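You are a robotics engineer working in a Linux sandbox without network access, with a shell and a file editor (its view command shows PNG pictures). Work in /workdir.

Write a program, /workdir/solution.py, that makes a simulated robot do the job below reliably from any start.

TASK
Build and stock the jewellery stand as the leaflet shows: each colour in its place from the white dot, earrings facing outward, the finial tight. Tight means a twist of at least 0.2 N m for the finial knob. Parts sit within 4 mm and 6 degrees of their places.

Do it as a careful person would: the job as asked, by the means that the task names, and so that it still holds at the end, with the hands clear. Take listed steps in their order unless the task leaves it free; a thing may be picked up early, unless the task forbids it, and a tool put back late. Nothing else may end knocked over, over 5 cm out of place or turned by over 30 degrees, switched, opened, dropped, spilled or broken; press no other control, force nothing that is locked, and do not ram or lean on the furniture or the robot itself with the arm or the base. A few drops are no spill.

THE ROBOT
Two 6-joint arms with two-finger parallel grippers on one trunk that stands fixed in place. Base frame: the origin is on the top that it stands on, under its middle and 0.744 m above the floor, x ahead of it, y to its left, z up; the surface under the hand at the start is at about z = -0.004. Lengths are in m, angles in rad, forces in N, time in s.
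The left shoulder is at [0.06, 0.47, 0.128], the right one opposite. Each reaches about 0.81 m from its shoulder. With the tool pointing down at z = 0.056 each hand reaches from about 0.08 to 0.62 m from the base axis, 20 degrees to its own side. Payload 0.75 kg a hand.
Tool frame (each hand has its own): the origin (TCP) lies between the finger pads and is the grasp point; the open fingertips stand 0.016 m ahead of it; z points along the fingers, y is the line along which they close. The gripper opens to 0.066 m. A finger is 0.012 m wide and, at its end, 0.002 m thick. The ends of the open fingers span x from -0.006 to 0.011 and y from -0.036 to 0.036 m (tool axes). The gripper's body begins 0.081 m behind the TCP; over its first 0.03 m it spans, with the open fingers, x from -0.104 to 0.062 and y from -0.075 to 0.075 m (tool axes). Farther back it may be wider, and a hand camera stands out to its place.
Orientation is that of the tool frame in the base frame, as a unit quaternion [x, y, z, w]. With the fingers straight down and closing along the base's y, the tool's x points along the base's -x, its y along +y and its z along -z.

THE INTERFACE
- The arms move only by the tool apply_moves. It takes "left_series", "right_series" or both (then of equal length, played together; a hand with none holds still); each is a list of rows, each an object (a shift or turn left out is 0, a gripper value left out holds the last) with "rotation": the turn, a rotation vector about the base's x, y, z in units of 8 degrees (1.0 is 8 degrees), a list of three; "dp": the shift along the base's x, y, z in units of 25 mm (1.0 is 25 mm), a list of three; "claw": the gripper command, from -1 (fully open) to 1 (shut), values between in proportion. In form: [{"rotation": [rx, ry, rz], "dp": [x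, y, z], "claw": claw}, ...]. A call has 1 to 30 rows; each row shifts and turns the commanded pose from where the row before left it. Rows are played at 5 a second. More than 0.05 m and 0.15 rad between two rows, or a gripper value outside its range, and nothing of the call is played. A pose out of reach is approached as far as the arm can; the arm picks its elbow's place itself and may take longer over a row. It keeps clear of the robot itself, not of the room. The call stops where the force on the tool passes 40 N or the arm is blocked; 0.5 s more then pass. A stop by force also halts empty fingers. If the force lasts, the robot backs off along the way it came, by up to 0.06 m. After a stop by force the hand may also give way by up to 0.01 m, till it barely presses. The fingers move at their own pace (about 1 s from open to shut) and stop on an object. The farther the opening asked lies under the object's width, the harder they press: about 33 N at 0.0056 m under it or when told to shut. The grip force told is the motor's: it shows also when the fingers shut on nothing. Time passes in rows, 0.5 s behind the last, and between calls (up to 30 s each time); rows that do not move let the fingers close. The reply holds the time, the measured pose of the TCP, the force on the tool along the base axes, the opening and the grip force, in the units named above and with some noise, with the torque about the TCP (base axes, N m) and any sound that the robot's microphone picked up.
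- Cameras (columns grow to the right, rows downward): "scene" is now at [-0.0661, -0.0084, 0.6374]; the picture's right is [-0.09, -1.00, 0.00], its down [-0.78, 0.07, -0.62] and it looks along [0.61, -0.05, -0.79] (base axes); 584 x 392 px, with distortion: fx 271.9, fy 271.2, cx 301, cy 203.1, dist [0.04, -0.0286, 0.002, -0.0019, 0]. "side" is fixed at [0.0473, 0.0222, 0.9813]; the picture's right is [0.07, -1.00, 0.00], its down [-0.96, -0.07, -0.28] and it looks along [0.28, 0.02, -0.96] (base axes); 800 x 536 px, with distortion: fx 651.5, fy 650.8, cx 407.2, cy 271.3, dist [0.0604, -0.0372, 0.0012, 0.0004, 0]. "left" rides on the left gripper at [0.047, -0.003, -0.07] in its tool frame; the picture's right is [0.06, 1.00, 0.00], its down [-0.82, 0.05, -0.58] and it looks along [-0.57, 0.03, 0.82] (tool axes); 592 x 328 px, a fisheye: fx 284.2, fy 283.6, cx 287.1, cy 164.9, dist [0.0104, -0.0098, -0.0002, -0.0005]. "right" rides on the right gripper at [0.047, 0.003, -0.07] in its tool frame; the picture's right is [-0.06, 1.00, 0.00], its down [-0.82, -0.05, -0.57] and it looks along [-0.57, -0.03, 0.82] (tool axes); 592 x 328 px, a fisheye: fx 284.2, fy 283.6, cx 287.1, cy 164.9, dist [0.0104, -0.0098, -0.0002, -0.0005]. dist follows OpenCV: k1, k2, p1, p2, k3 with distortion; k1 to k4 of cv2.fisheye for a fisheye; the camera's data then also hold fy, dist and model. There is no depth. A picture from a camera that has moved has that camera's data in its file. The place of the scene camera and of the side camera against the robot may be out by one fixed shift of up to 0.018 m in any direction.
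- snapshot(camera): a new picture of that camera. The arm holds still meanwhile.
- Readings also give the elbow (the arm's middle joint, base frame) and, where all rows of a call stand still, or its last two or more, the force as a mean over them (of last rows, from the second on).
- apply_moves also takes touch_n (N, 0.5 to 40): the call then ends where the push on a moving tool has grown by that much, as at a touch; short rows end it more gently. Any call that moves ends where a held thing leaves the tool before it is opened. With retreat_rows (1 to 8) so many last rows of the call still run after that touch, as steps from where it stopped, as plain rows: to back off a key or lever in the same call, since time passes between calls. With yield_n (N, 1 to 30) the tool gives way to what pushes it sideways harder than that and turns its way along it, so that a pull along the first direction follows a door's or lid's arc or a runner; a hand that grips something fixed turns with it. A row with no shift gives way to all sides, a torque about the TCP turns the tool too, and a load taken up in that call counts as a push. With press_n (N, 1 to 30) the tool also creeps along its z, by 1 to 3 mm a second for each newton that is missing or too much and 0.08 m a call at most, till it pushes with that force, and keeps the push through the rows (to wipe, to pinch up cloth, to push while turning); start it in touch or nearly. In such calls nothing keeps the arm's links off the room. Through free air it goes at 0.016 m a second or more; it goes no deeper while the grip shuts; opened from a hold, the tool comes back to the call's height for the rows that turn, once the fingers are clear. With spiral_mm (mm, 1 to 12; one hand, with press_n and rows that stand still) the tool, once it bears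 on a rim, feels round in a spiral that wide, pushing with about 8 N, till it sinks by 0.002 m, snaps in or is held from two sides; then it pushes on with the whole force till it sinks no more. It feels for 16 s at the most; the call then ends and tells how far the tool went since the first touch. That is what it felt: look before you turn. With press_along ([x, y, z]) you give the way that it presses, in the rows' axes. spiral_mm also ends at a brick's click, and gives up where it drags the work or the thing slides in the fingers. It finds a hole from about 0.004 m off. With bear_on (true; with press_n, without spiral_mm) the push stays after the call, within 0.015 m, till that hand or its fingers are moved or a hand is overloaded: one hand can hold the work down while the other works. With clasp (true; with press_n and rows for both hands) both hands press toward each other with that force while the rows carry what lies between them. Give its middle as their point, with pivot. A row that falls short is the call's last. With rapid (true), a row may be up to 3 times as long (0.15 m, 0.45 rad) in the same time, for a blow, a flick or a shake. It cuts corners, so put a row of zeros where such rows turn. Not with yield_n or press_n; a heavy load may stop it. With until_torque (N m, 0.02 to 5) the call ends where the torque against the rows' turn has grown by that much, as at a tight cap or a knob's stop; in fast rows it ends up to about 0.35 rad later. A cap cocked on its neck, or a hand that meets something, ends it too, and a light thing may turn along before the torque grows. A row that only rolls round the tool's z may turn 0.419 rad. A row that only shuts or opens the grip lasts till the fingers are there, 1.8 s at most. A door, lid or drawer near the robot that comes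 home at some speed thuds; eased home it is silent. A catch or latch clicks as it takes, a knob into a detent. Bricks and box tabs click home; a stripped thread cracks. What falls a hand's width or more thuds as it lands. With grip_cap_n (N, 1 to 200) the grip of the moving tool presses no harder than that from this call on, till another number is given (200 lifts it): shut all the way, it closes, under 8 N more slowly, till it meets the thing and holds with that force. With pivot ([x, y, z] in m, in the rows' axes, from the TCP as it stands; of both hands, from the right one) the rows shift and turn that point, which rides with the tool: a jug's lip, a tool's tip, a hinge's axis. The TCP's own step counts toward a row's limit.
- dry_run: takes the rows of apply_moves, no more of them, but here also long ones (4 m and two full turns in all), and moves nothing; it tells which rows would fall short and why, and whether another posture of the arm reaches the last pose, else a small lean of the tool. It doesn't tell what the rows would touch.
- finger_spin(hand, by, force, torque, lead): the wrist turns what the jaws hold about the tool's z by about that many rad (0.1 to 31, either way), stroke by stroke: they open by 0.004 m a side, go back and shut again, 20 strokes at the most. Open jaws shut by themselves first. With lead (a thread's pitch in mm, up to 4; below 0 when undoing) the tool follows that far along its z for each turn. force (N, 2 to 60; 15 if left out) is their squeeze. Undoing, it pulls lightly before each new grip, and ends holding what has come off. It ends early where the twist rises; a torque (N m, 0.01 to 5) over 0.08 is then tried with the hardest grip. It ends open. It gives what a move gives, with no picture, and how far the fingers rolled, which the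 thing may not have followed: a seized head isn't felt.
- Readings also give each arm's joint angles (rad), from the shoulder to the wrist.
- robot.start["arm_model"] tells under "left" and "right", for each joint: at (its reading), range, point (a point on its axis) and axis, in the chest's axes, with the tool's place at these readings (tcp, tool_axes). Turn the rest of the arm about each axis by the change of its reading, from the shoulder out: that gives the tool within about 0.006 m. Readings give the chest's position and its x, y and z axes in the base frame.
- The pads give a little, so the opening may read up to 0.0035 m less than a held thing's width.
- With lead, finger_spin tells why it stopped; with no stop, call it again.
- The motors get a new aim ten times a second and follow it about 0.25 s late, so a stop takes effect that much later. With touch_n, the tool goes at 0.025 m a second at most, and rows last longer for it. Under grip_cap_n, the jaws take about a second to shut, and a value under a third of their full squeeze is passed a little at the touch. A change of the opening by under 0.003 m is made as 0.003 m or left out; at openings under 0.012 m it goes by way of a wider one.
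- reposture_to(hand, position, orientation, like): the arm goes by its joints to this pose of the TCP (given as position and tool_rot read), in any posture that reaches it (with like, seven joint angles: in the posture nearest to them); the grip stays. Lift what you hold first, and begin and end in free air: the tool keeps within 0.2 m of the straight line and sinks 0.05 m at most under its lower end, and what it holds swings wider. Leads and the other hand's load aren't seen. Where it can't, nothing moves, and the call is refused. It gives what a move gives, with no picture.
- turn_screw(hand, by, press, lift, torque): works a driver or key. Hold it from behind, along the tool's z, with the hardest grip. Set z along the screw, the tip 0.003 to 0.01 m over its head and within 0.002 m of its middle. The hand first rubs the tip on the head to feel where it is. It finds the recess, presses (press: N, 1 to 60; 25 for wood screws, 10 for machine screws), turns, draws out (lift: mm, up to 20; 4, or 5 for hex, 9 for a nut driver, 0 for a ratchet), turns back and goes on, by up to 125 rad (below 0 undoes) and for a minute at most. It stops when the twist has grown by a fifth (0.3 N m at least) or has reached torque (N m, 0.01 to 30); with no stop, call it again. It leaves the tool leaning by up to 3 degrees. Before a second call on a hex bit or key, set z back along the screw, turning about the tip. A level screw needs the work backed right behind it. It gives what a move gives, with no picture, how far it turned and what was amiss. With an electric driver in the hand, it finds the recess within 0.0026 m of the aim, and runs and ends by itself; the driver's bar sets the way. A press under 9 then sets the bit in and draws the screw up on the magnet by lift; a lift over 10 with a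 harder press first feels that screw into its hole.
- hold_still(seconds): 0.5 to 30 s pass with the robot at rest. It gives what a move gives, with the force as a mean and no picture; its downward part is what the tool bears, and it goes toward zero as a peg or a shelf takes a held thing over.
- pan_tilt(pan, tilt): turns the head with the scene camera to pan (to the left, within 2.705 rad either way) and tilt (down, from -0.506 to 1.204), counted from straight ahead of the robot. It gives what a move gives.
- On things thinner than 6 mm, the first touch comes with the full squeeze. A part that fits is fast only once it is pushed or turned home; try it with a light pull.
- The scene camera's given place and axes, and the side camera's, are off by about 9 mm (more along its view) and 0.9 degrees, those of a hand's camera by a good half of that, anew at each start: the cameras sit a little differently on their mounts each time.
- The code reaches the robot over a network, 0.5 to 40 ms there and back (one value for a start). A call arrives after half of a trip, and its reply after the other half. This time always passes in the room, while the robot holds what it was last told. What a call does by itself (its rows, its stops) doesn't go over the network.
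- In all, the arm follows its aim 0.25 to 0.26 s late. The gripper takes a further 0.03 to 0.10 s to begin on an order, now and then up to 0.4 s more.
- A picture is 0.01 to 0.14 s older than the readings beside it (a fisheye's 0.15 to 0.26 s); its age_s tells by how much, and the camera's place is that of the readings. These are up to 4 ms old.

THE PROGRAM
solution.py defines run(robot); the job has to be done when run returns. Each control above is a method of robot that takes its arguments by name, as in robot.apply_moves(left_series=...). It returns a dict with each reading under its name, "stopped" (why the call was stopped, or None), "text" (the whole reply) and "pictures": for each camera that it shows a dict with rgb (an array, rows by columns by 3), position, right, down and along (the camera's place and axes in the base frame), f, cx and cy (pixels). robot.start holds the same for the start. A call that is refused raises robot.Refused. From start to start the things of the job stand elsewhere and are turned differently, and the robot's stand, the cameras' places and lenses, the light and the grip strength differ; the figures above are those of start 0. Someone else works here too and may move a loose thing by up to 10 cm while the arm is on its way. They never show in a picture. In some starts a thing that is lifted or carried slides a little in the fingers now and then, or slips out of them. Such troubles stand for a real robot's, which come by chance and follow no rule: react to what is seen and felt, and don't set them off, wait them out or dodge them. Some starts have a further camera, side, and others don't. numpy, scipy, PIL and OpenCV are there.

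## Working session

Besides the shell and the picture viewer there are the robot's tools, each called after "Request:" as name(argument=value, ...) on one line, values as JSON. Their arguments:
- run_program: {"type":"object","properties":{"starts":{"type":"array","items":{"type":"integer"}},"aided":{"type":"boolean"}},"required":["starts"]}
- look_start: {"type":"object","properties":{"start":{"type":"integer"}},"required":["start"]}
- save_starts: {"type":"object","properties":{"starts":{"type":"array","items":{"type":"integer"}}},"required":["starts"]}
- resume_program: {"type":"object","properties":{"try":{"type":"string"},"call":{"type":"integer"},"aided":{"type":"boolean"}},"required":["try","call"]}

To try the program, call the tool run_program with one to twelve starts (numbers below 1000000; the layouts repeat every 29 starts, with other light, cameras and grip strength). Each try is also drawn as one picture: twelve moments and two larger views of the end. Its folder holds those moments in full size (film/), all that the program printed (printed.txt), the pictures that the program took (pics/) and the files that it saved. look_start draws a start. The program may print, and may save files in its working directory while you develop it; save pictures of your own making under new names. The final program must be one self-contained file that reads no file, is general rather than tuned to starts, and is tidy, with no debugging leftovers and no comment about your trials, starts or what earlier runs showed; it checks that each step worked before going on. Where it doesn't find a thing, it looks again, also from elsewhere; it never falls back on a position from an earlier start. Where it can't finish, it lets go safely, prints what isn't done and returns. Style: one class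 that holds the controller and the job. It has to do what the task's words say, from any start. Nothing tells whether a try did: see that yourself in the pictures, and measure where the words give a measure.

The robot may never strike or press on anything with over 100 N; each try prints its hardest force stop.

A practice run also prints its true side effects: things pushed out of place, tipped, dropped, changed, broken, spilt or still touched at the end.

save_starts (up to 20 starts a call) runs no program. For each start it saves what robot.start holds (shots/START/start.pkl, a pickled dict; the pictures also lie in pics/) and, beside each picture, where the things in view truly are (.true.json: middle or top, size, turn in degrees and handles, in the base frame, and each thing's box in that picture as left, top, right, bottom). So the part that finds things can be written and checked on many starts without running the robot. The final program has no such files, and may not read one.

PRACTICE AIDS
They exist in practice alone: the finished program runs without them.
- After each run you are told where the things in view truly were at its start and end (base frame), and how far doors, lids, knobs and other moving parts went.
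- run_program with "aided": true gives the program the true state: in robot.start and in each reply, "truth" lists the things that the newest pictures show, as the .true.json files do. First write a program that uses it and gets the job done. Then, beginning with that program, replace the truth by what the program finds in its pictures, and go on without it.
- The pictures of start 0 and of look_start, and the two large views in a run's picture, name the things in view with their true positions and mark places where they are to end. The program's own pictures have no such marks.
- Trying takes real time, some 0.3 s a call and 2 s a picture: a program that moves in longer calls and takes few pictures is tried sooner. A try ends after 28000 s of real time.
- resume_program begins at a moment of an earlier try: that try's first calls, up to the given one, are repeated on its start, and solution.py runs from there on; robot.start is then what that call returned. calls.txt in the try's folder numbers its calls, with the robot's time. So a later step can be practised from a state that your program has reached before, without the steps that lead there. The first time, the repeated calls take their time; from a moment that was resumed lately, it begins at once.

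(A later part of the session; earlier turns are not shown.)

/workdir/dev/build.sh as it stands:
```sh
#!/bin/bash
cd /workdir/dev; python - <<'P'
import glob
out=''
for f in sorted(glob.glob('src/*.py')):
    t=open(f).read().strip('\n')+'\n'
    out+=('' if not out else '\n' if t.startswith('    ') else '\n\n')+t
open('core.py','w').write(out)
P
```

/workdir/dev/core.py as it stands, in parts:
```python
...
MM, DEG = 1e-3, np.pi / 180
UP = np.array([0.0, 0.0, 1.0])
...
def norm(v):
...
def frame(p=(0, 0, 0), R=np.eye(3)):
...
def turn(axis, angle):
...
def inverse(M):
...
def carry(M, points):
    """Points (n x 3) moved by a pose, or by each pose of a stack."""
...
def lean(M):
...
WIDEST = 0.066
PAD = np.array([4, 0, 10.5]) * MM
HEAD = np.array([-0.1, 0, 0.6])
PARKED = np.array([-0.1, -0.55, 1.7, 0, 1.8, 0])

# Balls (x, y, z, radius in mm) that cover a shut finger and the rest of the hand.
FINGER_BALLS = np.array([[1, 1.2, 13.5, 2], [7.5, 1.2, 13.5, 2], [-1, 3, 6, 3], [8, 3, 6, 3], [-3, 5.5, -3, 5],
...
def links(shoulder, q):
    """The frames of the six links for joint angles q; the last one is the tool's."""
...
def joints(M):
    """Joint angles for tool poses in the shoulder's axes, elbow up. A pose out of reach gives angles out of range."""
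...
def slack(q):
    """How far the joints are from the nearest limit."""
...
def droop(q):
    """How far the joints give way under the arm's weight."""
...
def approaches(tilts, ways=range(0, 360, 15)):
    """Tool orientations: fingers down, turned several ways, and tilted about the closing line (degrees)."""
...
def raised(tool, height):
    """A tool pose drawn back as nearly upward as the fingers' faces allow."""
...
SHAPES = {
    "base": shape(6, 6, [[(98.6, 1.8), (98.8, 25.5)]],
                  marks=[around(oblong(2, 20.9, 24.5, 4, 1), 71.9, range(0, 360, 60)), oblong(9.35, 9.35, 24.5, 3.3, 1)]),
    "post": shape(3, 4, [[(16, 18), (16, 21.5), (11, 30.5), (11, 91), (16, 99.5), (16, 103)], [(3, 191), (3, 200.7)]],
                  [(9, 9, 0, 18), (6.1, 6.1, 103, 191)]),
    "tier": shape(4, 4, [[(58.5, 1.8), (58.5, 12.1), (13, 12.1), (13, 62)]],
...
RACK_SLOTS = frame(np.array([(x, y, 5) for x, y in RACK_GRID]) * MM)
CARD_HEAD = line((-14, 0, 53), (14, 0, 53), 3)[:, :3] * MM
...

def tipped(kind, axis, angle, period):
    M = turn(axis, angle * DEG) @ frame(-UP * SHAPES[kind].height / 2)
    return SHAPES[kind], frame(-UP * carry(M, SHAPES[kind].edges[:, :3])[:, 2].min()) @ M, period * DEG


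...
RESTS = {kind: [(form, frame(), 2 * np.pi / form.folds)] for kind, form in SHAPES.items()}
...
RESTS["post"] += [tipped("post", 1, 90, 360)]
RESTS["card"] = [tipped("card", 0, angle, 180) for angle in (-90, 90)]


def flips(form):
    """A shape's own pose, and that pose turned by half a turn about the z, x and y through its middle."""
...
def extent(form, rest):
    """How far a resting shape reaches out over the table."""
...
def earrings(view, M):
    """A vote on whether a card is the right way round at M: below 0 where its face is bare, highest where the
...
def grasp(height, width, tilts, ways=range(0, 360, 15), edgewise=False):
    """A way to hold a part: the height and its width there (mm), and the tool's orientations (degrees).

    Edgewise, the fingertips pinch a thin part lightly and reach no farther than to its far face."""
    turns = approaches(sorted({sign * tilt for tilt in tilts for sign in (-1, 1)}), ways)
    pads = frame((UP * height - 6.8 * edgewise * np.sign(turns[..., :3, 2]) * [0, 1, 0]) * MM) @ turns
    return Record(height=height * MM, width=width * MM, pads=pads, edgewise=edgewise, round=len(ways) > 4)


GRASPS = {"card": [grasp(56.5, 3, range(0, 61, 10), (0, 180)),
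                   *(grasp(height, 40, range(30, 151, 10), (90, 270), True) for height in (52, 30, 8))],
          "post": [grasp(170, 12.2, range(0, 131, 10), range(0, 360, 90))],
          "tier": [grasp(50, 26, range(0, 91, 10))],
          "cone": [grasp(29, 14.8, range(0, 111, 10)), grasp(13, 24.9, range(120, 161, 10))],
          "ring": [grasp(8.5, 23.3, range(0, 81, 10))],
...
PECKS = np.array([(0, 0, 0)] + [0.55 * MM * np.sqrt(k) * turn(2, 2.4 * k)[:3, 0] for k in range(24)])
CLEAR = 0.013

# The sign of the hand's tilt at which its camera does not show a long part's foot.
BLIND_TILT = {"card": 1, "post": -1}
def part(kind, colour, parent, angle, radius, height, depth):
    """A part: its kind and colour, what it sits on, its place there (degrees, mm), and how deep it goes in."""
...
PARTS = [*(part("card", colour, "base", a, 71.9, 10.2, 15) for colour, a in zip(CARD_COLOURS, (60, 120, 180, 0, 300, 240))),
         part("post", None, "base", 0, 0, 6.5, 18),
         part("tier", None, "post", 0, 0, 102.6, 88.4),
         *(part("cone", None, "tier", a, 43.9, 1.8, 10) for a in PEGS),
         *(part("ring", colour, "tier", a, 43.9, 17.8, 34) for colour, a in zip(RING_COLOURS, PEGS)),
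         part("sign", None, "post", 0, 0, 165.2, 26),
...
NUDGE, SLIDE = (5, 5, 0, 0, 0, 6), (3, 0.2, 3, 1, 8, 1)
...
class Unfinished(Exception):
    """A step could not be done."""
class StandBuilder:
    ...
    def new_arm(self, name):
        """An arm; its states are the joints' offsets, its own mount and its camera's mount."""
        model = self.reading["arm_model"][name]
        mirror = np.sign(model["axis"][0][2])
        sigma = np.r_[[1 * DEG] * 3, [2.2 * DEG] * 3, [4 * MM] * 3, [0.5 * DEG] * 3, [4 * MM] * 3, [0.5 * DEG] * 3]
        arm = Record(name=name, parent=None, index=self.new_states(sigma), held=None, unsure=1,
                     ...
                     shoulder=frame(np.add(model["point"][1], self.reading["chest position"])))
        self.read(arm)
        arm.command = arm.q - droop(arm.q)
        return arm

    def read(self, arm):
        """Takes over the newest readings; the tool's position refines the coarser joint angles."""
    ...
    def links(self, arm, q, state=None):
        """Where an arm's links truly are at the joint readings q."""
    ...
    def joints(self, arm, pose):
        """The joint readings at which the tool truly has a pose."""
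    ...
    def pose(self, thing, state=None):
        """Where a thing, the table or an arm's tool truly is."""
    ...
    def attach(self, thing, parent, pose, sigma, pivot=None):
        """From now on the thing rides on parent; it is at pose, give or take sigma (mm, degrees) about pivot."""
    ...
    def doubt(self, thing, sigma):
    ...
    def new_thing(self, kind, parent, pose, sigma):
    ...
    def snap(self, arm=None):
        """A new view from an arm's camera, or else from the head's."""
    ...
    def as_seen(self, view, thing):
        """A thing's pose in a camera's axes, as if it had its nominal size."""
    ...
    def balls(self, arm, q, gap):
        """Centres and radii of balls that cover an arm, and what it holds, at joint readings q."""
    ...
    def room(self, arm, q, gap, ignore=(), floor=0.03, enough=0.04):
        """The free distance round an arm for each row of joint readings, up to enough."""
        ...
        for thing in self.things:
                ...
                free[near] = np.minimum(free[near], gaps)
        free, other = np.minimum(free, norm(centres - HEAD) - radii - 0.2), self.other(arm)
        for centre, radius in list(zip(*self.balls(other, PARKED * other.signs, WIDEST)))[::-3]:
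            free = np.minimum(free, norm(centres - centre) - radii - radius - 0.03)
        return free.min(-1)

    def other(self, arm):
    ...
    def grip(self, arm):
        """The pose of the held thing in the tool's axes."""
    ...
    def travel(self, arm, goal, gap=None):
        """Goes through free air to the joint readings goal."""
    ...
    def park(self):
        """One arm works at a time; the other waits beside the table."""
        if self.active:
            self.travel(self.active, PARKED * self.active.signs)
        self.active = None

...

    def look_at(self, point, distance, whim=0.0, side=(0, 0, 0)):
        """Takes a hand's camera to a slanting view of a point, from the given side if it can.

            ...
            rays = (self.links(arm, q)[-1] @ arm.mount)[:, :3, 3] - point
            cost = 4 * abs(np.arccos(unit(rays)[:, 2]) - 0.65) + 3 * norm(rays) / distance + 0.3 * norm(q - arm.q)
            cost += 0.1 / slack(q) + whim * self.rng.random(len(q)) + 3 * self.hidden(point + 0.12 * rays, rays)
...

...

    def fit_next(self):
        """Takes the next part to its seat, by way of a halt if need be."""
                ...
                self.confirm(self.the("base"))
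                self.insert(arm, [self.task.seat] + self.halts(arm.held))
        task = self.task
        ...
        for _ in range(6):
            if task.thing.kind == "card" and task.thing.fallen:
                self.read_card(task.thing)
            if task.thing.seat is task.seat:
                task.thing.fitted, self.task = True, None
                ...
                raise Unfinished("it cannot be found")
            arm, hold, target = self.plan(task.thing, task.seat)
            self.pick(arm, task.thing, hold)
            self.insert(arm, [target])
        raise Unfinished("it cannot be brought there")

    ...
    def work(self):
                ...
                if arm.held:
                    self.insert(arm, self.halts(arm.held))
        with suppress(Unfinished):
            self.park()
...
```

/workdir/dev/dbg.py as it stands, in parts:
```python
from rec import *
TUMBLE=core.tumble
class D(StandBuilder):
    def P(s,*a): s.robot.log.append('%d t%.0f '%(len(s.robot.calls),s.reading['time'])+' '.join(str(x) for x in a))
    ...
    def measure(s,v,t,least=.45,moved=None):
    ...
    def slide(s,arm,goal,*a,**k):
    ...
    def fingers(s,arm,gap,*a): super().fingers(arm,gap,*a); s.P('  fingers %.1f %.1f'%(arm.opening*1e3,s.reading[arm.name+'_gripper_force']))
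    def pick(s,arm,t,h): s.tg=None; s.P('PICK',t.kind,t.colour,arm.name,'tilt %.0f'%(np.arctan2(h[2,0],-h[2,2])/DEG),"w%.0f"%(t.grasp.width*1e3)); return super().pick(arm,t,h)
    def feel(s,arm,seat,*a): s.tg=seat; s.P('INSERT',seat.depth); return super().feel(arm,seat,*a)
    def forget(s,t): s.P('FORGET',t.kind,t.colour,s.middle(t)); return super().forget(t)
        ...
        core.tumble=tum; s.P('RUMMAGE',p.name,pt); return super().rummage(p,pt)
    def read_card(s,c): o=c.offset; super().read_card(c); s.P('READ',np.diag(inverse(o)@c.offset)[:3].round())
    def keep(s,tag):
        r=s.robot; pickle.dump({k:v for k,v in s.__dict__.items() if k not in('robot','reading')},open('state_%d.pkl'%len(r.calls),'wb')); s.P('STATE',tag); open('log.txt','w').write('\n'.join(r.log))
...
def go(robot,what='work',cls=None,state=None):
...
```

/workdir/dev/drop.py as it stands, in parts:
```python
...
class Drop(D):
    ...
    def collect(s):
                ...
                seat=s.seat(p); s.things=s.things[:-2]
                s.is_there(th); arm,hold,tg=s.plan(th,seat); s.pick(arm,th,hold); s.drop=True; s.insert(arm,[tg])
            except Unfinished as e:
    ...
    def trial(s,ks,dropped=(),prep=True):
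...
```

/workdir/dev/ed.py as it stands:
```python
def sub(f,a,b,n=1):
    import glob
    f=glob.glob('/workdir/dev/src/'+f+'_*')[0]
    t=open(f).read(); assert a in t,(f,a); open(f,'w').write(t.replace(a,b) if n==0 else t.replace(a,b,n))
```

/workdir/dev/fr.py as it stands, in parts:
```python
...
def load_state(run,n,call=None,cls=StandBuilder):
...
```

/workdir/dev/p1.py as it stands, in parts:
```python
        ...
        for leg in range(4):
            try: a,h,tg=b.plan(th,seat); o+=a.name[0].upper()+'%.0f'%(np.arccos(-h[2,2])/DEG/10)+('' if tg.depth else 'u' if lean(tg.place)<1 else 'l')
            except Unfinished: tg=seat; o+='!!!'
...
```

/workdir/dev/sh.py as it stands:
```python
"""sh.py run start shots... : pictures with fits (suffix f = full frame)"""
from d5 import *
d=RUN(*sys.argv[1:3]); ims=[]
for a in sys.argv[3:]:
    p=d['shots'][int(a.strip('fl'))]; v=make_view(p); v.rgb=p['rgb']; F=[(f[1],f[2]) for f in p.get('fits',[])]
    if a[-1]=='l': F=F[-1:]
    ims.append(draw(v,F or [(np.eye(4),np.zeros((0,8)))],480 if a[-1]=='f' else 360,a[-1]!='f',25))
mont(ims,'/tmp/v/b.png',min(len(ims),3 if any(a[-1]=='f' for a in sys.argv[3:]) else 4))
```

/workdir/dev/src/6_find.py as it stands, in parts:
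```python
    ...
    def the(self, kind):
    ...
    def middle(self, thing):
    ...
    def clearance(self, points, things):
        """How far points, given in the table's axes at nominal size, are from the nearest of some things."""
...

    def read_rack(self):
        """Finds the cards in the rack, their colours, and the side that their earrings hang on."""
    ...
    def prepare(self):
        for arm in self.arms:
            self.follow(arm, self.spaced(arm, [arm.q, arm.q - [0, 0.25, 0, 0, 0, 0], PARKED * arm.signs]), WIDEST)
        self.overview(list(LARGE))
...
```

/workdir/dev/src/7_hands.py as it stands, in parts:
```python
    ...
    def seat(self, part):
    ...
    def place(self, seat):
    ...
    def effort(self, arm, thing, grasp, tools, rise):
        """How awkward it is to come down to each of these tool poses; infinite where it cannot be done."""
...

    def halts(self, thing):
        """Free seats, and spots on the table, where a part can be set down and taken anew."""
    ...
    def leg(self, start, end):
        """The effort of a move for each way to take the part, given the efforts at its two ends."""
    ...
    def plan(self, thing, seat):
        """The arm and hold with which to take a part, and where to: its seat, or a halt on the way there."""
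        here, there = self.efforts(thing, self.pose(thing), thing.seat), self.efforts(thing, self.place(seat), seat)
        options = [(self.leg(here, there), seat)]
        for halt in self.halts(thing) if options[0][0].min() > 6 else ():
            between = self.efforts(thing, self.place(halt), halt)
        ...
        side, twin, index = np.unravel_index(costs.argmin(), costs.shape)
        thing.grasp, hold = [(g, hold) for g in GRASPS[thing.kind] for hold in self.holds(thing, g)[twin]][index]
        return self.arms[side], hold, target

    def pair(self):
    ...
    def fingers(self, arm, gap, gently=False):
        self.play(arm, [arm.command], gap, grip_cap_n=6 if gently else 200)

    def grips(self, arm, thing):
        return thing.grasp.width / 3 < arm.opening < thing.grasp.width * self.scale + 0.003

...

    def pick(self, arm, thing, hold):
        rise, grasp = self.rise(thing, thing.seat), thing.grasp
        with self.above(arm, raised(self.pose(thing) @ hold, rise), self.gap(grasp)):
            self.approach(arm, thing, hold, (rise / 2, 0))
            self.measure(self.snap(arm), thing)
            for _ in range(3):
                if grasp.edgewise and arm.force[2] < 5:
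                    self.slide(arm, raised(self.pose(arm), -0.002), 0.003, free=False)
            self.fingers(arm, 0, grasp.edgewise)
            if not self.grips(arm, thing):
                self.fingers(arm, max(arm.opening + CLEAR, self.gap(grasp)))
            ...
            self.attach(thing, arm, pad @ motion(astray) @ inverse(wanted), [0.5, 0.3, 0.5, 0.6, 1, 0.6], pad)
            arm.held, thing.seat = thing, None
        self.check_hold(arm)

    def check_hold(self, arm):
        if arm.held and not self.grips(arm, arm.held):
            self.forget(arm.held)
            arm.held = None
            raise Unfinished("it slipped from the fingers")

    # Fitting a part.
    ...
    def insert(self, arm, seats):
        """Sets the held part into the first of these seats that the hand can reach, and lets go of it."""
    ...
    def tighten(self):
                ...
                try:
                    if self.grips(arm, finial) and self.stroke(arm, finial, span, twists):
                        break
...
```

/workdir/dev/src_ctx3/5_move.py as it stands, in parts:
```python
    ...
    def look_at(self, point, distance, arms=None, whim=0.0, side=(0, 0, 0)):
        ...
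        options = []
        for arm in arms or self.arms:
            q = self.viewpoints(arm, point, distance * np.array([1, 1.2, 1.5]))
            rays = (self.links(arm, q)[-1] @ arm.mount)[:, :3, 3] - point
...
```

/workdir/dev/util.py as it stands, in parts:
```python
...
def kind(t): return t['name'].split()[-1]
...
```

View /tmp/v/b.png

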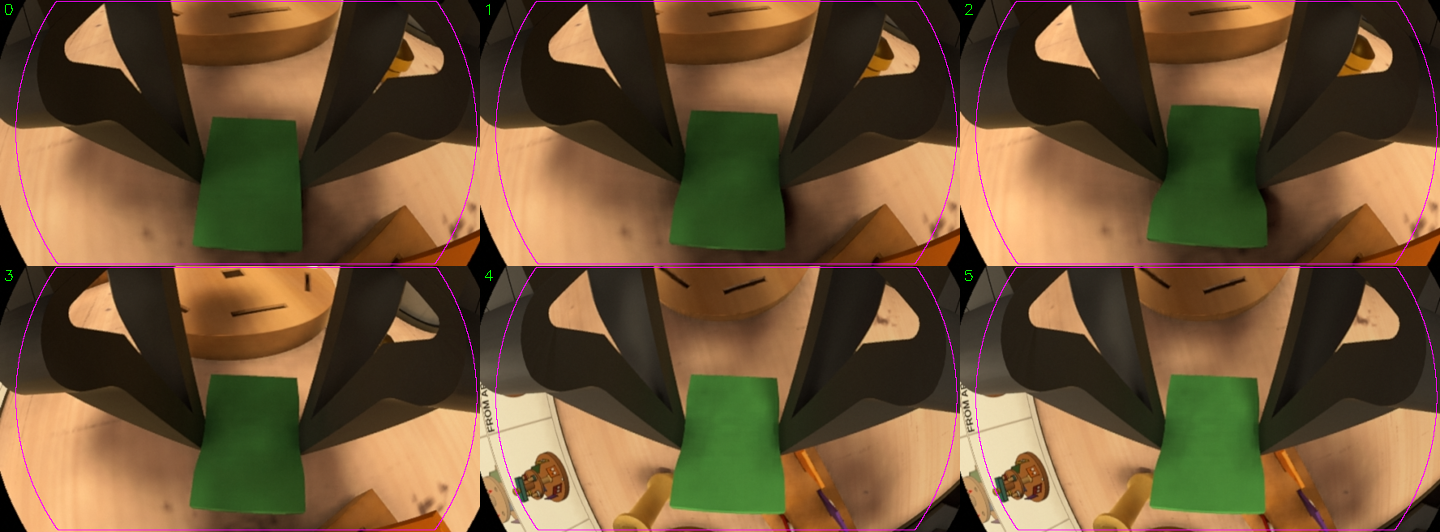

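```bash
cd /workdir/dev && python - <<'P'
from ed import sub
sub('2','RESTS["card"] = [tipped("card", 0, angle, 180) for angle in (-90, 90)]\n','')
sub('2','''def tipped(kind, axis, angle, period):
    M = turn(axis, angle * DEG) @ frame(-UP * SHAPES[kind].height / 2)
    return SHAPES[kind], frame(-UP * carry(M, SHAPES[kind].edges[:, :3])[:, 2].min()) @ M, period * DEG
''','''def grounded(form, M):
    """The pose in which a shape, turned like M, touches the ground with its middle over the origin."""
    M = frame(R=M[:3, :3]) @ frame(-UP * form.height / 2)
    return frame(-UP * carry(M, form.edges[:, :3])[:, 2].min()) @ M


def tipped(kind, axis, angle, period):
    return SHAPES[kind], grounded(SHAPES[kind], turn(axis, angle * DEG)), period * DEG
''')
sub('3z','''    Edgewise, the fingertips pinch a thin part lightly and reach no farther than to its far face."""''','''    Edgewise, the very fingertips lift a card that lies flat, with too little force to bend it."""''')
sub('3z','''    pads = frame((UP * height - 6.8 * edgewise * np.sign(turns[..., :3, 2]) * [0, 1, 0]) * MM) @ turns''','''    pads = frame((UP * height - 4.5 * edgewise * turns[..., :3, 2]) * MM) @ turns''')
sub('3z','range(30, 151, 10), (90, 270), True) for height in (52, 30, 8))','(80, 90, 100), (90, 270), True) for height in (30, 20, 40, 10, 50))')
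sub('3z','CLEAR = 0.013\n','CLEAR = 0.013\nMEETING = (0.25, 0, 0.3)\n')
sub('4','''        self.read(arm)
        arm.command = arm.q - droop(arm.q)
''','''        self.read(arm)
        arm.command, arm.waits = arm.q - droop(arm.q), PARKED * arm.signs
''')
sub('5','''        free, other = np.minimum(free, norm(centres - HEAD) - radii - 0.2), self.other(arm)
        for centre, radius in list(zip(*self.balls(other, PARKED * other.signs, WIDEST)))[::-3]:
            free = np.minimum(free, norm(centres - centre) - radii - radius - 0.03)
        return free.min(-1)
''','''        other, bulk = self.other(arm), radii > 0.012
        for centre, radius in [(HEAD, 0.2), *zip(*self.balls(other, other.waits, WIDEST))]:
            if radius > 0.012:
                free[..., bulk] = np.minimum(free[..., bulk], norm(centres[..., bulk, :] - centre) - radii[bulk] - radius)
        return free.min(-1)
''')
sub('5','''self.travel(self.active, PARKED * self.active.signs)''','''self.travel(self.active, self.active.waits)''')
sub('5','''"""One arm works at a time; the other waits beside the table."""''','''"""One arm works at a time, while the other waits."""''')
sub('5','whim=0.0, side=(0, 0, 0)):','whim=0.0, side=(0, 0, 0), slant=0.65, arms=None):')
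sub('5','''        for arm in self.arms:
            q = self.viewpoints''','''        for arm in arms or self.arms:
            q = self.viewpoints''')
sub('5','- 0.65) + 3','- slant) + 3')
t=open('src/6_find.py').read(); i=t.index('    def read_card'); j=t.index('    def read_rack')
open('src/6_find.py','w').write(t[:i]+t[j:])
t=open('src/7_hands.py').read(); i=t.index('    def halts'); j=t.index('    def leg')
open('src/7_hands.py','w').write(t[:i]+'''    def spots(self, thing, rest):
        """Seats on free spots of the table, for a part that is to rest there in a given way."""
        spots = self.rng.permutation(self.cells[norm((self.cells - [0.32, 0, 0]) * [1, 0.55, 1]) < 0.22])[::5]
        free = self.clearance(spots, [t for t in self.things if t is not thing]) - extent(thing.form, rest)
        return [Record(parent=self.table, place=frame(spots[k]) @ turn(2, 2.4 * n) @ rest, depth=0)
                for n, k in enumerate(np.argsort(-np.minimum(free, 0.04), kind="stable")[:24]) if free[k] > 0.005]

    def halts(self, thing):
        """Free seats, and spots on the table, where a part can be set down and taken anew."""
        seats = [self.seat(part) for part in PARTS if part.kind == thing.kind in ("card", "cone")]
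        if thing.kind == "card":
            seats += [Record(parent=self.the("rack"), place=slot, depth=0.015) for slot in RACK_SLOTS]
            seats += [Record(parent=s.parent, place=s.place @ turn(2, np.pi), depth=s.depth) for s in seats]
        taken = np.array([self.pose(t)[:3, 3] for t in self.things if t is not thing])
        seats = [seat for seat in seats if norm(taken - self.place(seat)[:3, 3]).min() > 0.01]
        for _, rest, _ in RESTS[thing.kind]:
            if thing.kind != "card" and (lean(rest) < 0.1 or lean(self.pose(thing)) > 0.3):
                seats += self.spots(thing, rest)
        return seats

'''+t[j:])
sub('7','''        options = [(self.leg(here, there), seat)]
''','''        ways = [(grasp, holds) for grasp in GRASPS[thing.kind] for holds in self.holds(thing, grasp).swapaxes(0, 1)]
        there[..., [grasp.edgewise for grasp, _ in ways]] = 0
        options = [(self.leg(here, there), seat)]
''')
sub('7','''        thing.grasp, hold = [(g, hold) for g in GRASPS[thing.kind] for hold in self.holds(thing, g)[twin]][index]
        return self.arms[side], hold, target
''','''        thing.grasp, holds = ways[index]
        return self.arms[side], holds[twin], target
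''')
sub('7','grip_cap_n=6 if','grip_cap_n=2 if')
sub('7','''            for _ in range(3):
                if grasp.edgewise and arm.force[2] < 5:
                    self.slide(arm, raised(self.pose(arm), -0.002), 0.003, free=False)
            self.fingers(arm, 0, grasp.edgewise)
''','''            for _ in range(2 * grasp.edgewise):
                self.slide(arm, self.pose(arm) @ frame(UP * 0.002), 0.003, free=False)
            self.fingers(arm, grasp.edgewise * (grasp.width * self.scale - 0.0025), grasp.edgewise)
''')
sub('7','''            arm.held, thing.seat = thing, None
        self.check_hold(arm)
''','''            arm.held, thing.seat, giver = thing, None, self.other(arm)
            if giver.held is thing:
                giver.held = None
                self.fingers(giver, WIDEST)
        self.check_hold(arm)
''')
sub('7','''        if arm.held and not self.grips(arm, arm.held):
            self.forget(arm.held)
            arm.held = None
            raise Unfinished("it slipped from the fingers")
''','''        """The opening tells whether a part is still held; of a card that is held edgewise, only a picture does."""
        thing = arm.held
        if thing and not (self.measure(self.snap(arm), thing, 0.45, SLIDE) if thing.grasp.edgewise else self.grips(arm, thing)):
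            self.forget(thing)
            arm.held = None
            raise Unfinished("it slipped from the fingers")

    def meeting(self, giver, card):
        """Joint readings with which to hold out a card, and the hold by which the other hand can then take it."""
        grasp, costs = GRASPS["card"][0], []
        holds = self.holds(card, grasp)[0]
        q = self.joints(giver, frame(MEETING) @ approaches((40, 55, 70))[:, :, None] @ turn(2, np.arange(12) * 30 * DEG))
        q = q[slack(q) > 0.15]
        for giver.waits in q:
            tools = self.links(giver, giver.waits)[-1] @ self.grip(giver) @ holds
            costs.append(self.effort(self.other(giver), card, grasp, tools, 0.03) + 0.1 / slack(giver.waits))
        giver.waits = giver.q
        costs += 8 * holds[:, 2, 0] ** 2
        if costs.min() == np.inf:
            raise Unfinished("the hands cannot meet")
        return q[costs.min(1).argmin()], holds[costs.min(0).argmin()]

    def hand_over(self, giver):
        """Holds out a fallen card to see where its earrings hang. Unless it is held by its faces at the top,
        the other hand takes it so. Gives the arm that then holds it."""
        card, taker, twins = giver.held, self.other(giver), flips(giver.held.form)
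        try:
            giver.waits = OFFERING * giver.signs
            self.travel(giver, giver.waits)
            self.check_hold(giver)
            views = [self.snap(giver)]
            for side in (-2, 2):
                views.append(self.look_at(self.middle(card), 0.17, 0, side * self.pose(card)[:3, 1], 1.3, [taker]))
            votes = sum(np.array([earrings(view, M) for M in self.as_seen(view, card) @ twins])
                        for view in views if self.measure(view, card))
            card.offset = card.offset @ twins[np.argmax(votes)]
            if card.grasp.edgewise or norm(carry(self.grip(giver), CARD_HEAD).mean(0) - PAD) > 0.025:
                giver.waits, hold = self.meeting(giver, card)
                self.travel(giver, giver.waits)
                self.pick(taker, card, GRASPS["card"][0], hold)
            card.fallen = False
        finally:
            self.park()
            giver.waits, self.active = PARKED * giver.signs, giver
        return card.parent
''')
sub('7','''    def pick(self, arm, thing, hold):
        rise, grasp = self.rise(thing, thing.seat), thing.grasp
''','''    def pick(self, arm, thing, grasp, hold):
        rise = self.rise(thing, thing.seat)
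''')
sub('7','''    def grips(self, arm, thing):
        return thing.grasp.width / 3 < arm.opening < thing.grasp.width * self.scale + 0.003''','''    def grips(self, arm, grasp):
        return grasp.width / 3 < arm.opening < grasp.width * self.scale + 0.003''')
sub('7','if not self.grips(arm, thing):','if not self.grips(arm, grasp):')
sub('7','else self.grips(arm, thing)):','else self.grips(arm, thing.grasp)):')
sub('7','self.grips(arm, finial)','self.grips(arm, finial.grasp)')
sub('7','arm.held, thing.seat, giver = thing, None, self.other(arm)','arm.held, thing.seat, thing.grasp, giver = thing, None, grasp, self.other(arm)')
sub('7','''        thing.grasp, holds = ways[index]
        return self.arms[side], holds[twin], target
''','''        grasp, holds = ways[index]
        return self.arms[side], grasp, holds[twin], target
''')
sub('7','"""The arm and hold with','"""The arm, grasp and hold with')
sub('1','PARKED = np.array([-0.1, -0.55, 1.7, 0, 1.8, 0])\n','PARKED = np.array([-0.1, -0.55, 1.7, 0, 1.8, 0])\nOFFERING = np.array([-1.1, -0.45, 2.1, 0, 0.4, 0])\n')
sub('8','''            if task.thing.kind == "card" and task.thing.fallen:
                self.read_card(task.thing)
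''','')
sub('8','''            arm, hold, target = self.plan(task.thing, task.seat)
            self.pick(arm, task.thing, hold)
            self.insert(arm, [target])
''','''            arm, grasp, hold, target = self.plan(task.thing, task.seat)
            self.pick(arm, task.thing, grasp, hold)
            self.bring(arm, target)
''')
sub('8','self.insert(arm, [self.task.seat] + self.halts(arm.held))','self.bring(arm, self.task.seat)')
sub('8','''    def fit_next(self):''','''    def bring(self, arm, seat):
        """Brings the held part to a seat or, if the hand cannot get there, to a halt."""
        if arm.held.kind == "card" and arm.held.fallen:
            arm = self.hand_over(arm)
        self.insert(arm, [seat] + self.halts(arm.held))

    def fit_next(self):''')
sub('8','self.insert(arm, self.halts(arm.held))\n        with','''rests = frame(), grounded(arm.held.form, self.pose(arm.held))
                    self.insert(arm, [spot for rest in rests for spot in self.spots(arm.held, rest)])
        with''')
t=open('dbg.py').read().replace("def pick(s,arm,t,h):","def pick(s,arm,t,g,h):").replace('"w%.0f"%(t.grasp.width*1e3)); return super().pick(arm,t,h)','"w%.0f h%.0f"%(g.width*1e3,g.height*1e3)); return super().pick(arm,t,g,h)')
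t=t.replace("    def read_card(s,c): o=c.offset; super().read_card(c); s.P('READ',np.diag(inverse(o)@c.offset)[:3].round())\n","""    def hand_over(s,a):
        def ear(v,M): r=EAR(v,M); r and s.P('  ear %.2f'%r); return r
        core.earrings=ear; s.P('HANDOVER'); return super().hand_over(a)
""").replace("TUMBLE=core.tumble","TUMBLE,EAR=core.tumble,core.earrings")
open('dbg.py','w').write(t)
P
sed -i 's/try: a,h,tg=/try: a,g,h,tg=/' p1.py; sed -i 's/arm,hold,tg=s.plan(th,seat); s.pick(arm,th,hold)/arm,g,hold,tg=s.plan(th,seat); s.pick(arm,th,g,hold)/' drop.py
./build.sh; cat > t.py <<'P'
from m1 import *
b,d=load_state('025',60,60); t=b.task.thing
for a in b.arms: a.waits=PARKED*a.signs; print(a.name,a.signs,b.links(a,a.waits)[-1][:3,3],b.links(a,OFFERING*a.signs)[-1][:3,2:].T.ravel())
a=b.arms[0]; print(b.plan(t,b.task.seat)[1].height)
for g,flip in [(g,0) for g in GRASPS['card'][1:]]+[(GRASPS['card'][0],2)]:
    H=b.holds(t,g)[0]
    for h in H[:len(H)//2][::1 if g.edgewise else 2]:
        b.attach(t,a,b.pose(a)@inverse(h)@flips(t.form)[flip],[0]*6); a.held=t; t0=time.time()
        try: q,hh=b.meeting(a,t); a.waits=q; T=b.links(a,q)[-1]; T2=T@b.grip(a)@hh; print('%.0f/%.0f sl%.1f r%.0f'%(180-lean(T)/DEG,np.arcsin(hh[2,0])/DEG,abs(T2[2,1]),1e3*b.room(b.arms[1],b.joints(b.arms[1],T2)[None],.016,[t])[0]),end='; ')
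        except Unfinished: print('NO',end='; ')
    print(g.height,'%.1fs'%(time.time()-t0))
P
python t.py
```

```text
left [-1.  1.  1. -1.  1. -1.] [0.26 0.49 0.34] [ 0.39  0.78 -0.48  0.24  0.82  0.31]
right [1. 1. 1. 1. 1. 1.] [ 0.27 -0.5   0.34] [ 0.4  -0.79 -0.46  0.25 -0.82  0.31]
0.03
70/-0 sl0.5 r40; 70/-0 sl0.3 r26; 70/20 sl0.2 r12; 70/-0 sl0.2 r38; 70/-0 sl0.3 r40; 70/-0 sl0.5 r40; 0.03 1.2s
70/-0 sl0.5 r40; 70/-0 sl0.3 r33; 70/10 sl0.2 r10; 70/-0 sl0.2 r40; 70/-0 sl0.3 r40; 70/-0 sl0.5 r40; 0.02 1.2s
70/-0 sl0.5 r40; 70/-0 sl0.3 r20; 70/20 sl0.2 r8; 70/-0 sl0.2 r33; 70/-0 sl0.3 r40; 70/-0 sl0.5 r40; 0.04 1.2s
70/-0 sl0.5 r40; 70/-0 sl0.3 r40; 70/-0 sl0.2 r15; 70/-0 sl0.2 r40; 70/-0 sl0.3 r40; 70/-0 sl0.5 r40; 0.01 1.2s
70/-0 sl0.5 r38; 70/-0 sl0.3 r15; 70/20 sl0.2 r7; 70/-0 sl0.2 r24; 70/-0 sl0.3 r40; 70/-0 sl0.5 r40; 0.05 1.1s
70/10 sl0.0 r40; 70/20 sl0.0 r40; 70/20 sl0.0 r40; 70/20 sl0.0 r40; 70/20 sl0.0 r40; 70/20 sl0.0 r40; 70/10 sl0.0 r40; 0.0565 1.1s
```

```bash
cd /workdir/dev && python - <<'P'
from ed import sub
sub('1','[-1.1, -0.45, 2.1, 0, 0.4, 0]','[1.15, -0.35, 1.95, 0, 0.35, 0]')
sub('7','for view in views if self.measure(view, card))','for view in views if self.measure(view, card, moved=[3] * 6))')
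sub('7','''                self.pick(taker, card''','''                self.doubt(card, [1.5] * 6)
                self.pick(taker, card''')
sub('7','''        for giver.waits in q:
            tools = self.links(giver, giver.waits)[-1] @ self.grip(giver) @ holds
            costs.append(self.effort(self.other(giver), card, grasp, tools, 0.03) + 0.1 / slack(giver.waits))
''','''        for posture in q:
            giver.waits, tools = posture, self.links(giver, posture)[-1] @ self.grip(giver) @ holds
            costs.append(self.effort(self.other(giver), card, grasp, tools, 0.03) + 0.1 / slack(posture))
''')
sub('7','costs += 8 * holds[:, 2, 0] ** 2','costs = np.array(costs) + 8 * holds[:, 2, 0] ** 2 + 1.5 * (holds[:, 2, 0] > 0.05)')
P
./build.sh; cat > ../solution.py <<'P'
import os; os.environ['OPENBLAS_NUM_THREADS']='1'
import sys; sys.path.insert(0,'/workdir/dev')
from drop import *
from fr import load_state
class X(Drop):
    def job(s):
        for a in s.arms: a.waits=PARKED*a.signs
        b,_=load_state('025',60,60); t=s.new_thing('card',s.table,b.pose(b.task.thing),[1,1,.3,.5,.5,2]); t.fallen=True; t.colour='green'; s.lost=None
        s.trial([0],prep=False)
def run(robot): go(robot,'job',X,'024_start60/state_130.pkl')
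P
```

```text
(no output)
```

Request:
resume_program(try="024_start60", call=130, aided=true)

```text
start 60: the program ran to its end; ended at 474 s after 66 calls; force stops 0; side effects: none; picture: runs/028_start60/film.png
truly, at the start (base frame, m): jewellery stand base middle [0.274, -0.031, 0.005], turned -92.0 degrees; stand post middle [0.356, 0.156, 0.088], turned 163.0 degrees; ring tier middle [0.377, 0.273, 0.022], turned 178.0 degrees; header sign middle [0.132, -0.215, 0.005], turned -50.0 degrees; ring cone middle [0.449, -0.246, 0.016], turned -127.0 degrees; resin ring middle [0.138, -0.325, -0.003], turned -31.0 degrees; ring cone middle [0.391, -0.328, 0.016], turned -110.0 degrees; resin ring middle [0.514, -0.262, -0.003], turned 121.0 degrees; ring cone middle [0.221, -0.255, 0.016], turned -20.0 degrees; resin ring middle [0.238, -0.435, -0.003], turned -2.0 degrees; ring cone middle [0.216, -0.305, 0.016], turned 53.0 degrees; resin ring middle [0.238, -0.367, -0.003], turned 68.0 degrees; drop earring card middle [0.25, 0.247, 0.025], turned -79.0 degrees; drop earring card middle [0.218, 0.171, 0.025], turned -79.0 degrees; drop earring card middle [0.192, 0.306, 0.025], turned -79.0 degrees; drop earring card middle [0.263, 0.18, 0.025], turned -79.0 degrees
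truly, at the end (base frame, m): jewellery stand base middle [0.204, -0.062, 0.005], turned -92.0 degrees; stand post middle [0.356, 0.156, 0.088], turned 163.0 degrees; ring tier middle [0.377, 0.273, 0.022], turned 178.0 degrees; header sign middle [0.132, -0.215, 0.005], turned -50.0 degrees; ring cone middle [0.449, -0.246, 0.016], turned -127.0 degrees; resin ring middle [0.138, -0.325, -0.003], turned -31.0 degrees; ring cone middle [0.391, -0.328, 0.016], turned -110.0 degrees; resin ring middle [0.514, -0.262, -0.003], turned 121.0 degrees; ring cone middle [0.221, -0.255, 0.016], turned -20.0 degrees; resin ring middle [0.238, -0.435, -0.003], turned -2.0 degrees; ring cone middle [0.216, -0.305, 0.016], turned 53.0 degrees; resin ring middle [0.238, -0.367, -0.003], turned 68.0 degrees; drop earring card middle [0.25, 0.247, 0.025], turned -79.0 degrees; drop earring card middle [0.218, 0.171, 0.025], turned -79.0 degrees; drop earring card middle [0.192, 0.306, 0.025], turned -79.0 degrees; drop earring card middle [0.263, -0.099, 0.03], turned 58.0 degrees
green card: its place has moved; OK green card
fitted 1 cpu 5
```

```bash
cd /workdir/dev; grep -v "settle\|sink" ../runs/028_start60/log.txt | head -60| cut -c1-130
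```

```text
0 t346 STATE green card
2 t349   see card 0.81 len313 sur0.7  [ 0.3  0.   0.3  0.2 -0.2  0.3] #0
2 t349 PICK card green left tilt -80 w40 h20
4 t353   see card 0.92/0.92 len547 sur1.3  [-0.7  0.3 -0.   0.1  0.2  0. ] #1
7 t356   see card 0.90/0.90 len528 sur0.9  [-0.3  0.1 -0.   0.2  0.1  0. ] #2
11 t361   see card 0.89 len588 sur1.6  [0.1 0.2 0.  0.1 0.  0. ] #3
12 t362   pick  [ 0.5  0.1 -0.1] F [-0. -0.  2.] o46.1 
13 t364   pick  [-0.1 -0.3  1.9] F [-1.  0.  5.] o46.1 
14 t365   fingers 38.8 3.1
15 t367   above  [-0.6 -0.1 -3.2] F [ 0. -0. -4.] o38.1 
16 t367   see card 0.93/0.93 len480 sur0.5  [-0.  -0.1  0.2  0.2  0.1  0.1] #4
16 t367 HANDOVER
18 t371   see card 0.58/0.81 len462 sur3.1 MOVED [-0.1  5.2  0.3  4.2  0.1 -0.2] #5
24 t382   see card 0.04/0.80 len467 sur0.1 MOVED [-2.1 -1.  -1.9  0.4  0.6 -0.2] #8
24 t382   ear -0.99
24 t382   ear -0.76
24 t382   see card 0.86/0.87 len425 sur2.4  [ 2.5 -1.4  3.  -0.  -0.5 -0.3] #8
24 t382   ear 1.18
24 t382   ear 0.96
24 t382   see card 0.66/0.72 len331 sur1.7 MOVED [ 0.8  1.5  0.1 -0.4 -1.1 -0.3] #8
24 t382   ear 0.63
24 t382   ear 0.54
26 t393 PICK card green right tilt -0 w3 h56
29 t399   see card 0.86/0.80 len322 sur2.1  [ 1.5 -3.4 -1.   0.2 -0.7  0.6] #9
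32 t403   see card 0.83/0.83 len375 sur0.7  [0.1 0.1 0.1 0.  0.  0. ] #10
34 t404   see card 0.80 len408 sur1.8  [-0.1  0.2 -0.1  0.  -0.   0. ] #11
35 t406   fingers 2.6 33.0
36 t407   fingers 66.0 0.1
37 t409   above  [-0.3 -0.5  0.9] F [-4. -5. -6.] o2.6 
40 t424 INSERT 0.015
41 t424   see card 0.92/0.94 len221 sur1.7  [ 0.1  0.3  0.3  0.2  0.7 -0.2] #12
41 t424   see base 0.10/0.13 len783 sur0.8 BAD [0. 0. 0. 0. 0. 0.] #12
42 t425   above  [-0.6 -1.  -1.4] F [1. 1. 2.] o2.4 rel [-10.8   4.6  33.9] tilt 0.9
42 t425 TROUBLE green card its place has moved
42 t425 STATE green card
45 t436   see base 0.05/0.08 len1045 sur1.3 BAD [0. 0. 0. 0. 0. 0.] #13
47 t439   see base 0.88/0.88 len1082 sur0.8  [ 0.1  0.2  0.1 -0.  -0.1 -0. ] #14
49 t449 INSERT 0.015
50 t449   see card 0.75/0.93 len212 sur1.6 MOVED [ 0.9 -0.2  0.2 -0.   0.5  0. ] #15
50 t449   see base 0.85/0.85 len758 sur1.5  [-0.1 -1.8 -1.4 -0.1 -0.1 -0.1] #15
51 t451   feel  [-0.9 -0.8 -2.5] F [ 3.  6. -0.] o2.6 rel [-1.2 -1.4 32.6] tilt 0.6
52 t452   feel  [-1.  -0.6  0.1] F [0. 1. 2.] o2.6 rel [-0.8 -0.3 24.4] tilt 0.3
53 t452   see base 0.87/0.87 len737 sur0.6  [-0.  -0.1 -0.1 -0.   0.   0. ] #16
62 t466   let_go  [0.4 0.6 1.1] F [-1. -1.  0.] o2.6 rel [0.3 1.1 2. ] tilt 0.1
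63 t467   fingers 15.6 0.1
64 t469   above  [ 1.   0.7 -2. ] F [ 0.  0. -3.] o15.6 
65 t469   see card 0.82 len216 sur3.2  [ 1.1 -0.6  0.3  2.2 -0.4  0.2] #17
```

```bash
cd /workdir/dev && python sh.py 028 60 4f 5f 6f 7f 8f 11f
```

```text
(no output)
```

View /tmp/v/b.png

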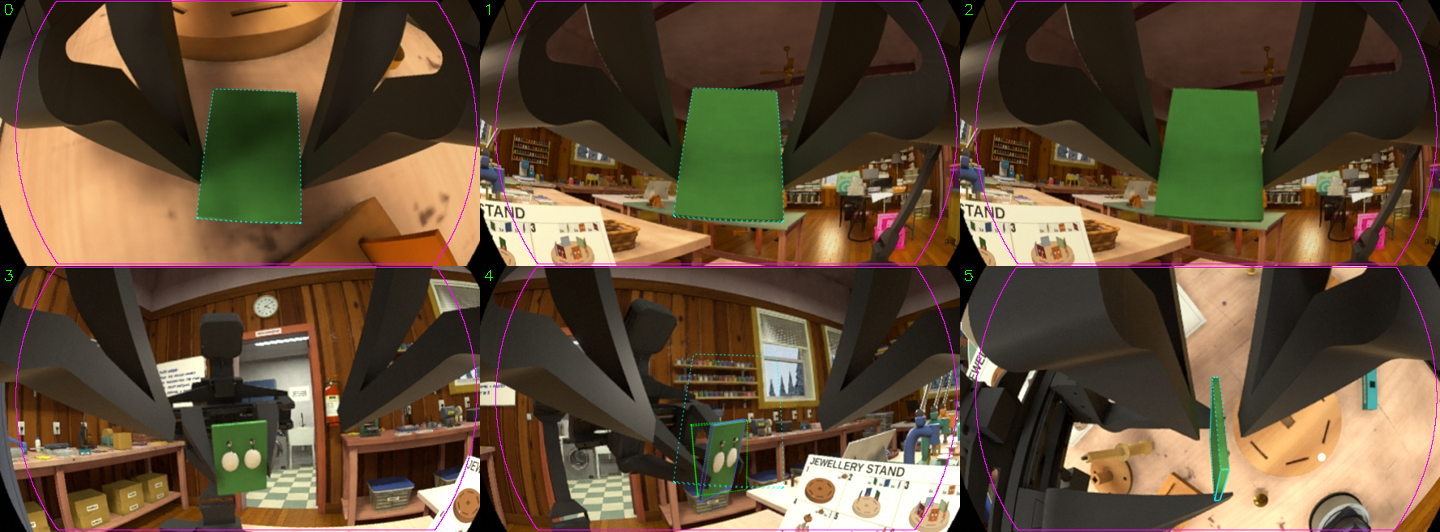

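```bash
cd /workdir/dev && cat > t.py <<'P'
from m1 import *
d=RUN('028',60)
print([(k+1,x[2]['left_opening'],x[2]['left_gripper_force']) for k,x in enumerate(d['calls'][:36]) if x[0]=='apply_moves' and k>11])
P
python t.py; cat > ../solution.py <<'P'
import os; os.environ['OPENBLAS_NUM_THREADS']='1'
import sys; sys.path.insert(0,'/workdir/dev')
from drop import *
class X(Drop):
    def job(s): s.trial([0,3,4,5],[0,3,4,5]); s.snap(); print([x['tilt'] for x in s.robot.truth if kind(x)=='card'])
def run(robot): go(robot,'job',X)
P
```

```text
[(13, 0.0461, 0.1), (14, 0.0388, 3.1), (15, 0.0381, 3.0), (17, 0.0381, 3.2), (20, 0.0381, 2.9), (21, 0.0381, 3.2), (23, 0.0381, 2.9), (25, 0.0381, 3.0), (26, 0.0381, 3.4), (27, 0.0381, 3.2), (28, 0.0381, 3.3), (30, 0.0381, 3.1), (31, 0.0381, 3.6), (33, 0.0381, 3.6), (35, 0.0381, 3.1), (36, 0.066, 0.1)]
```

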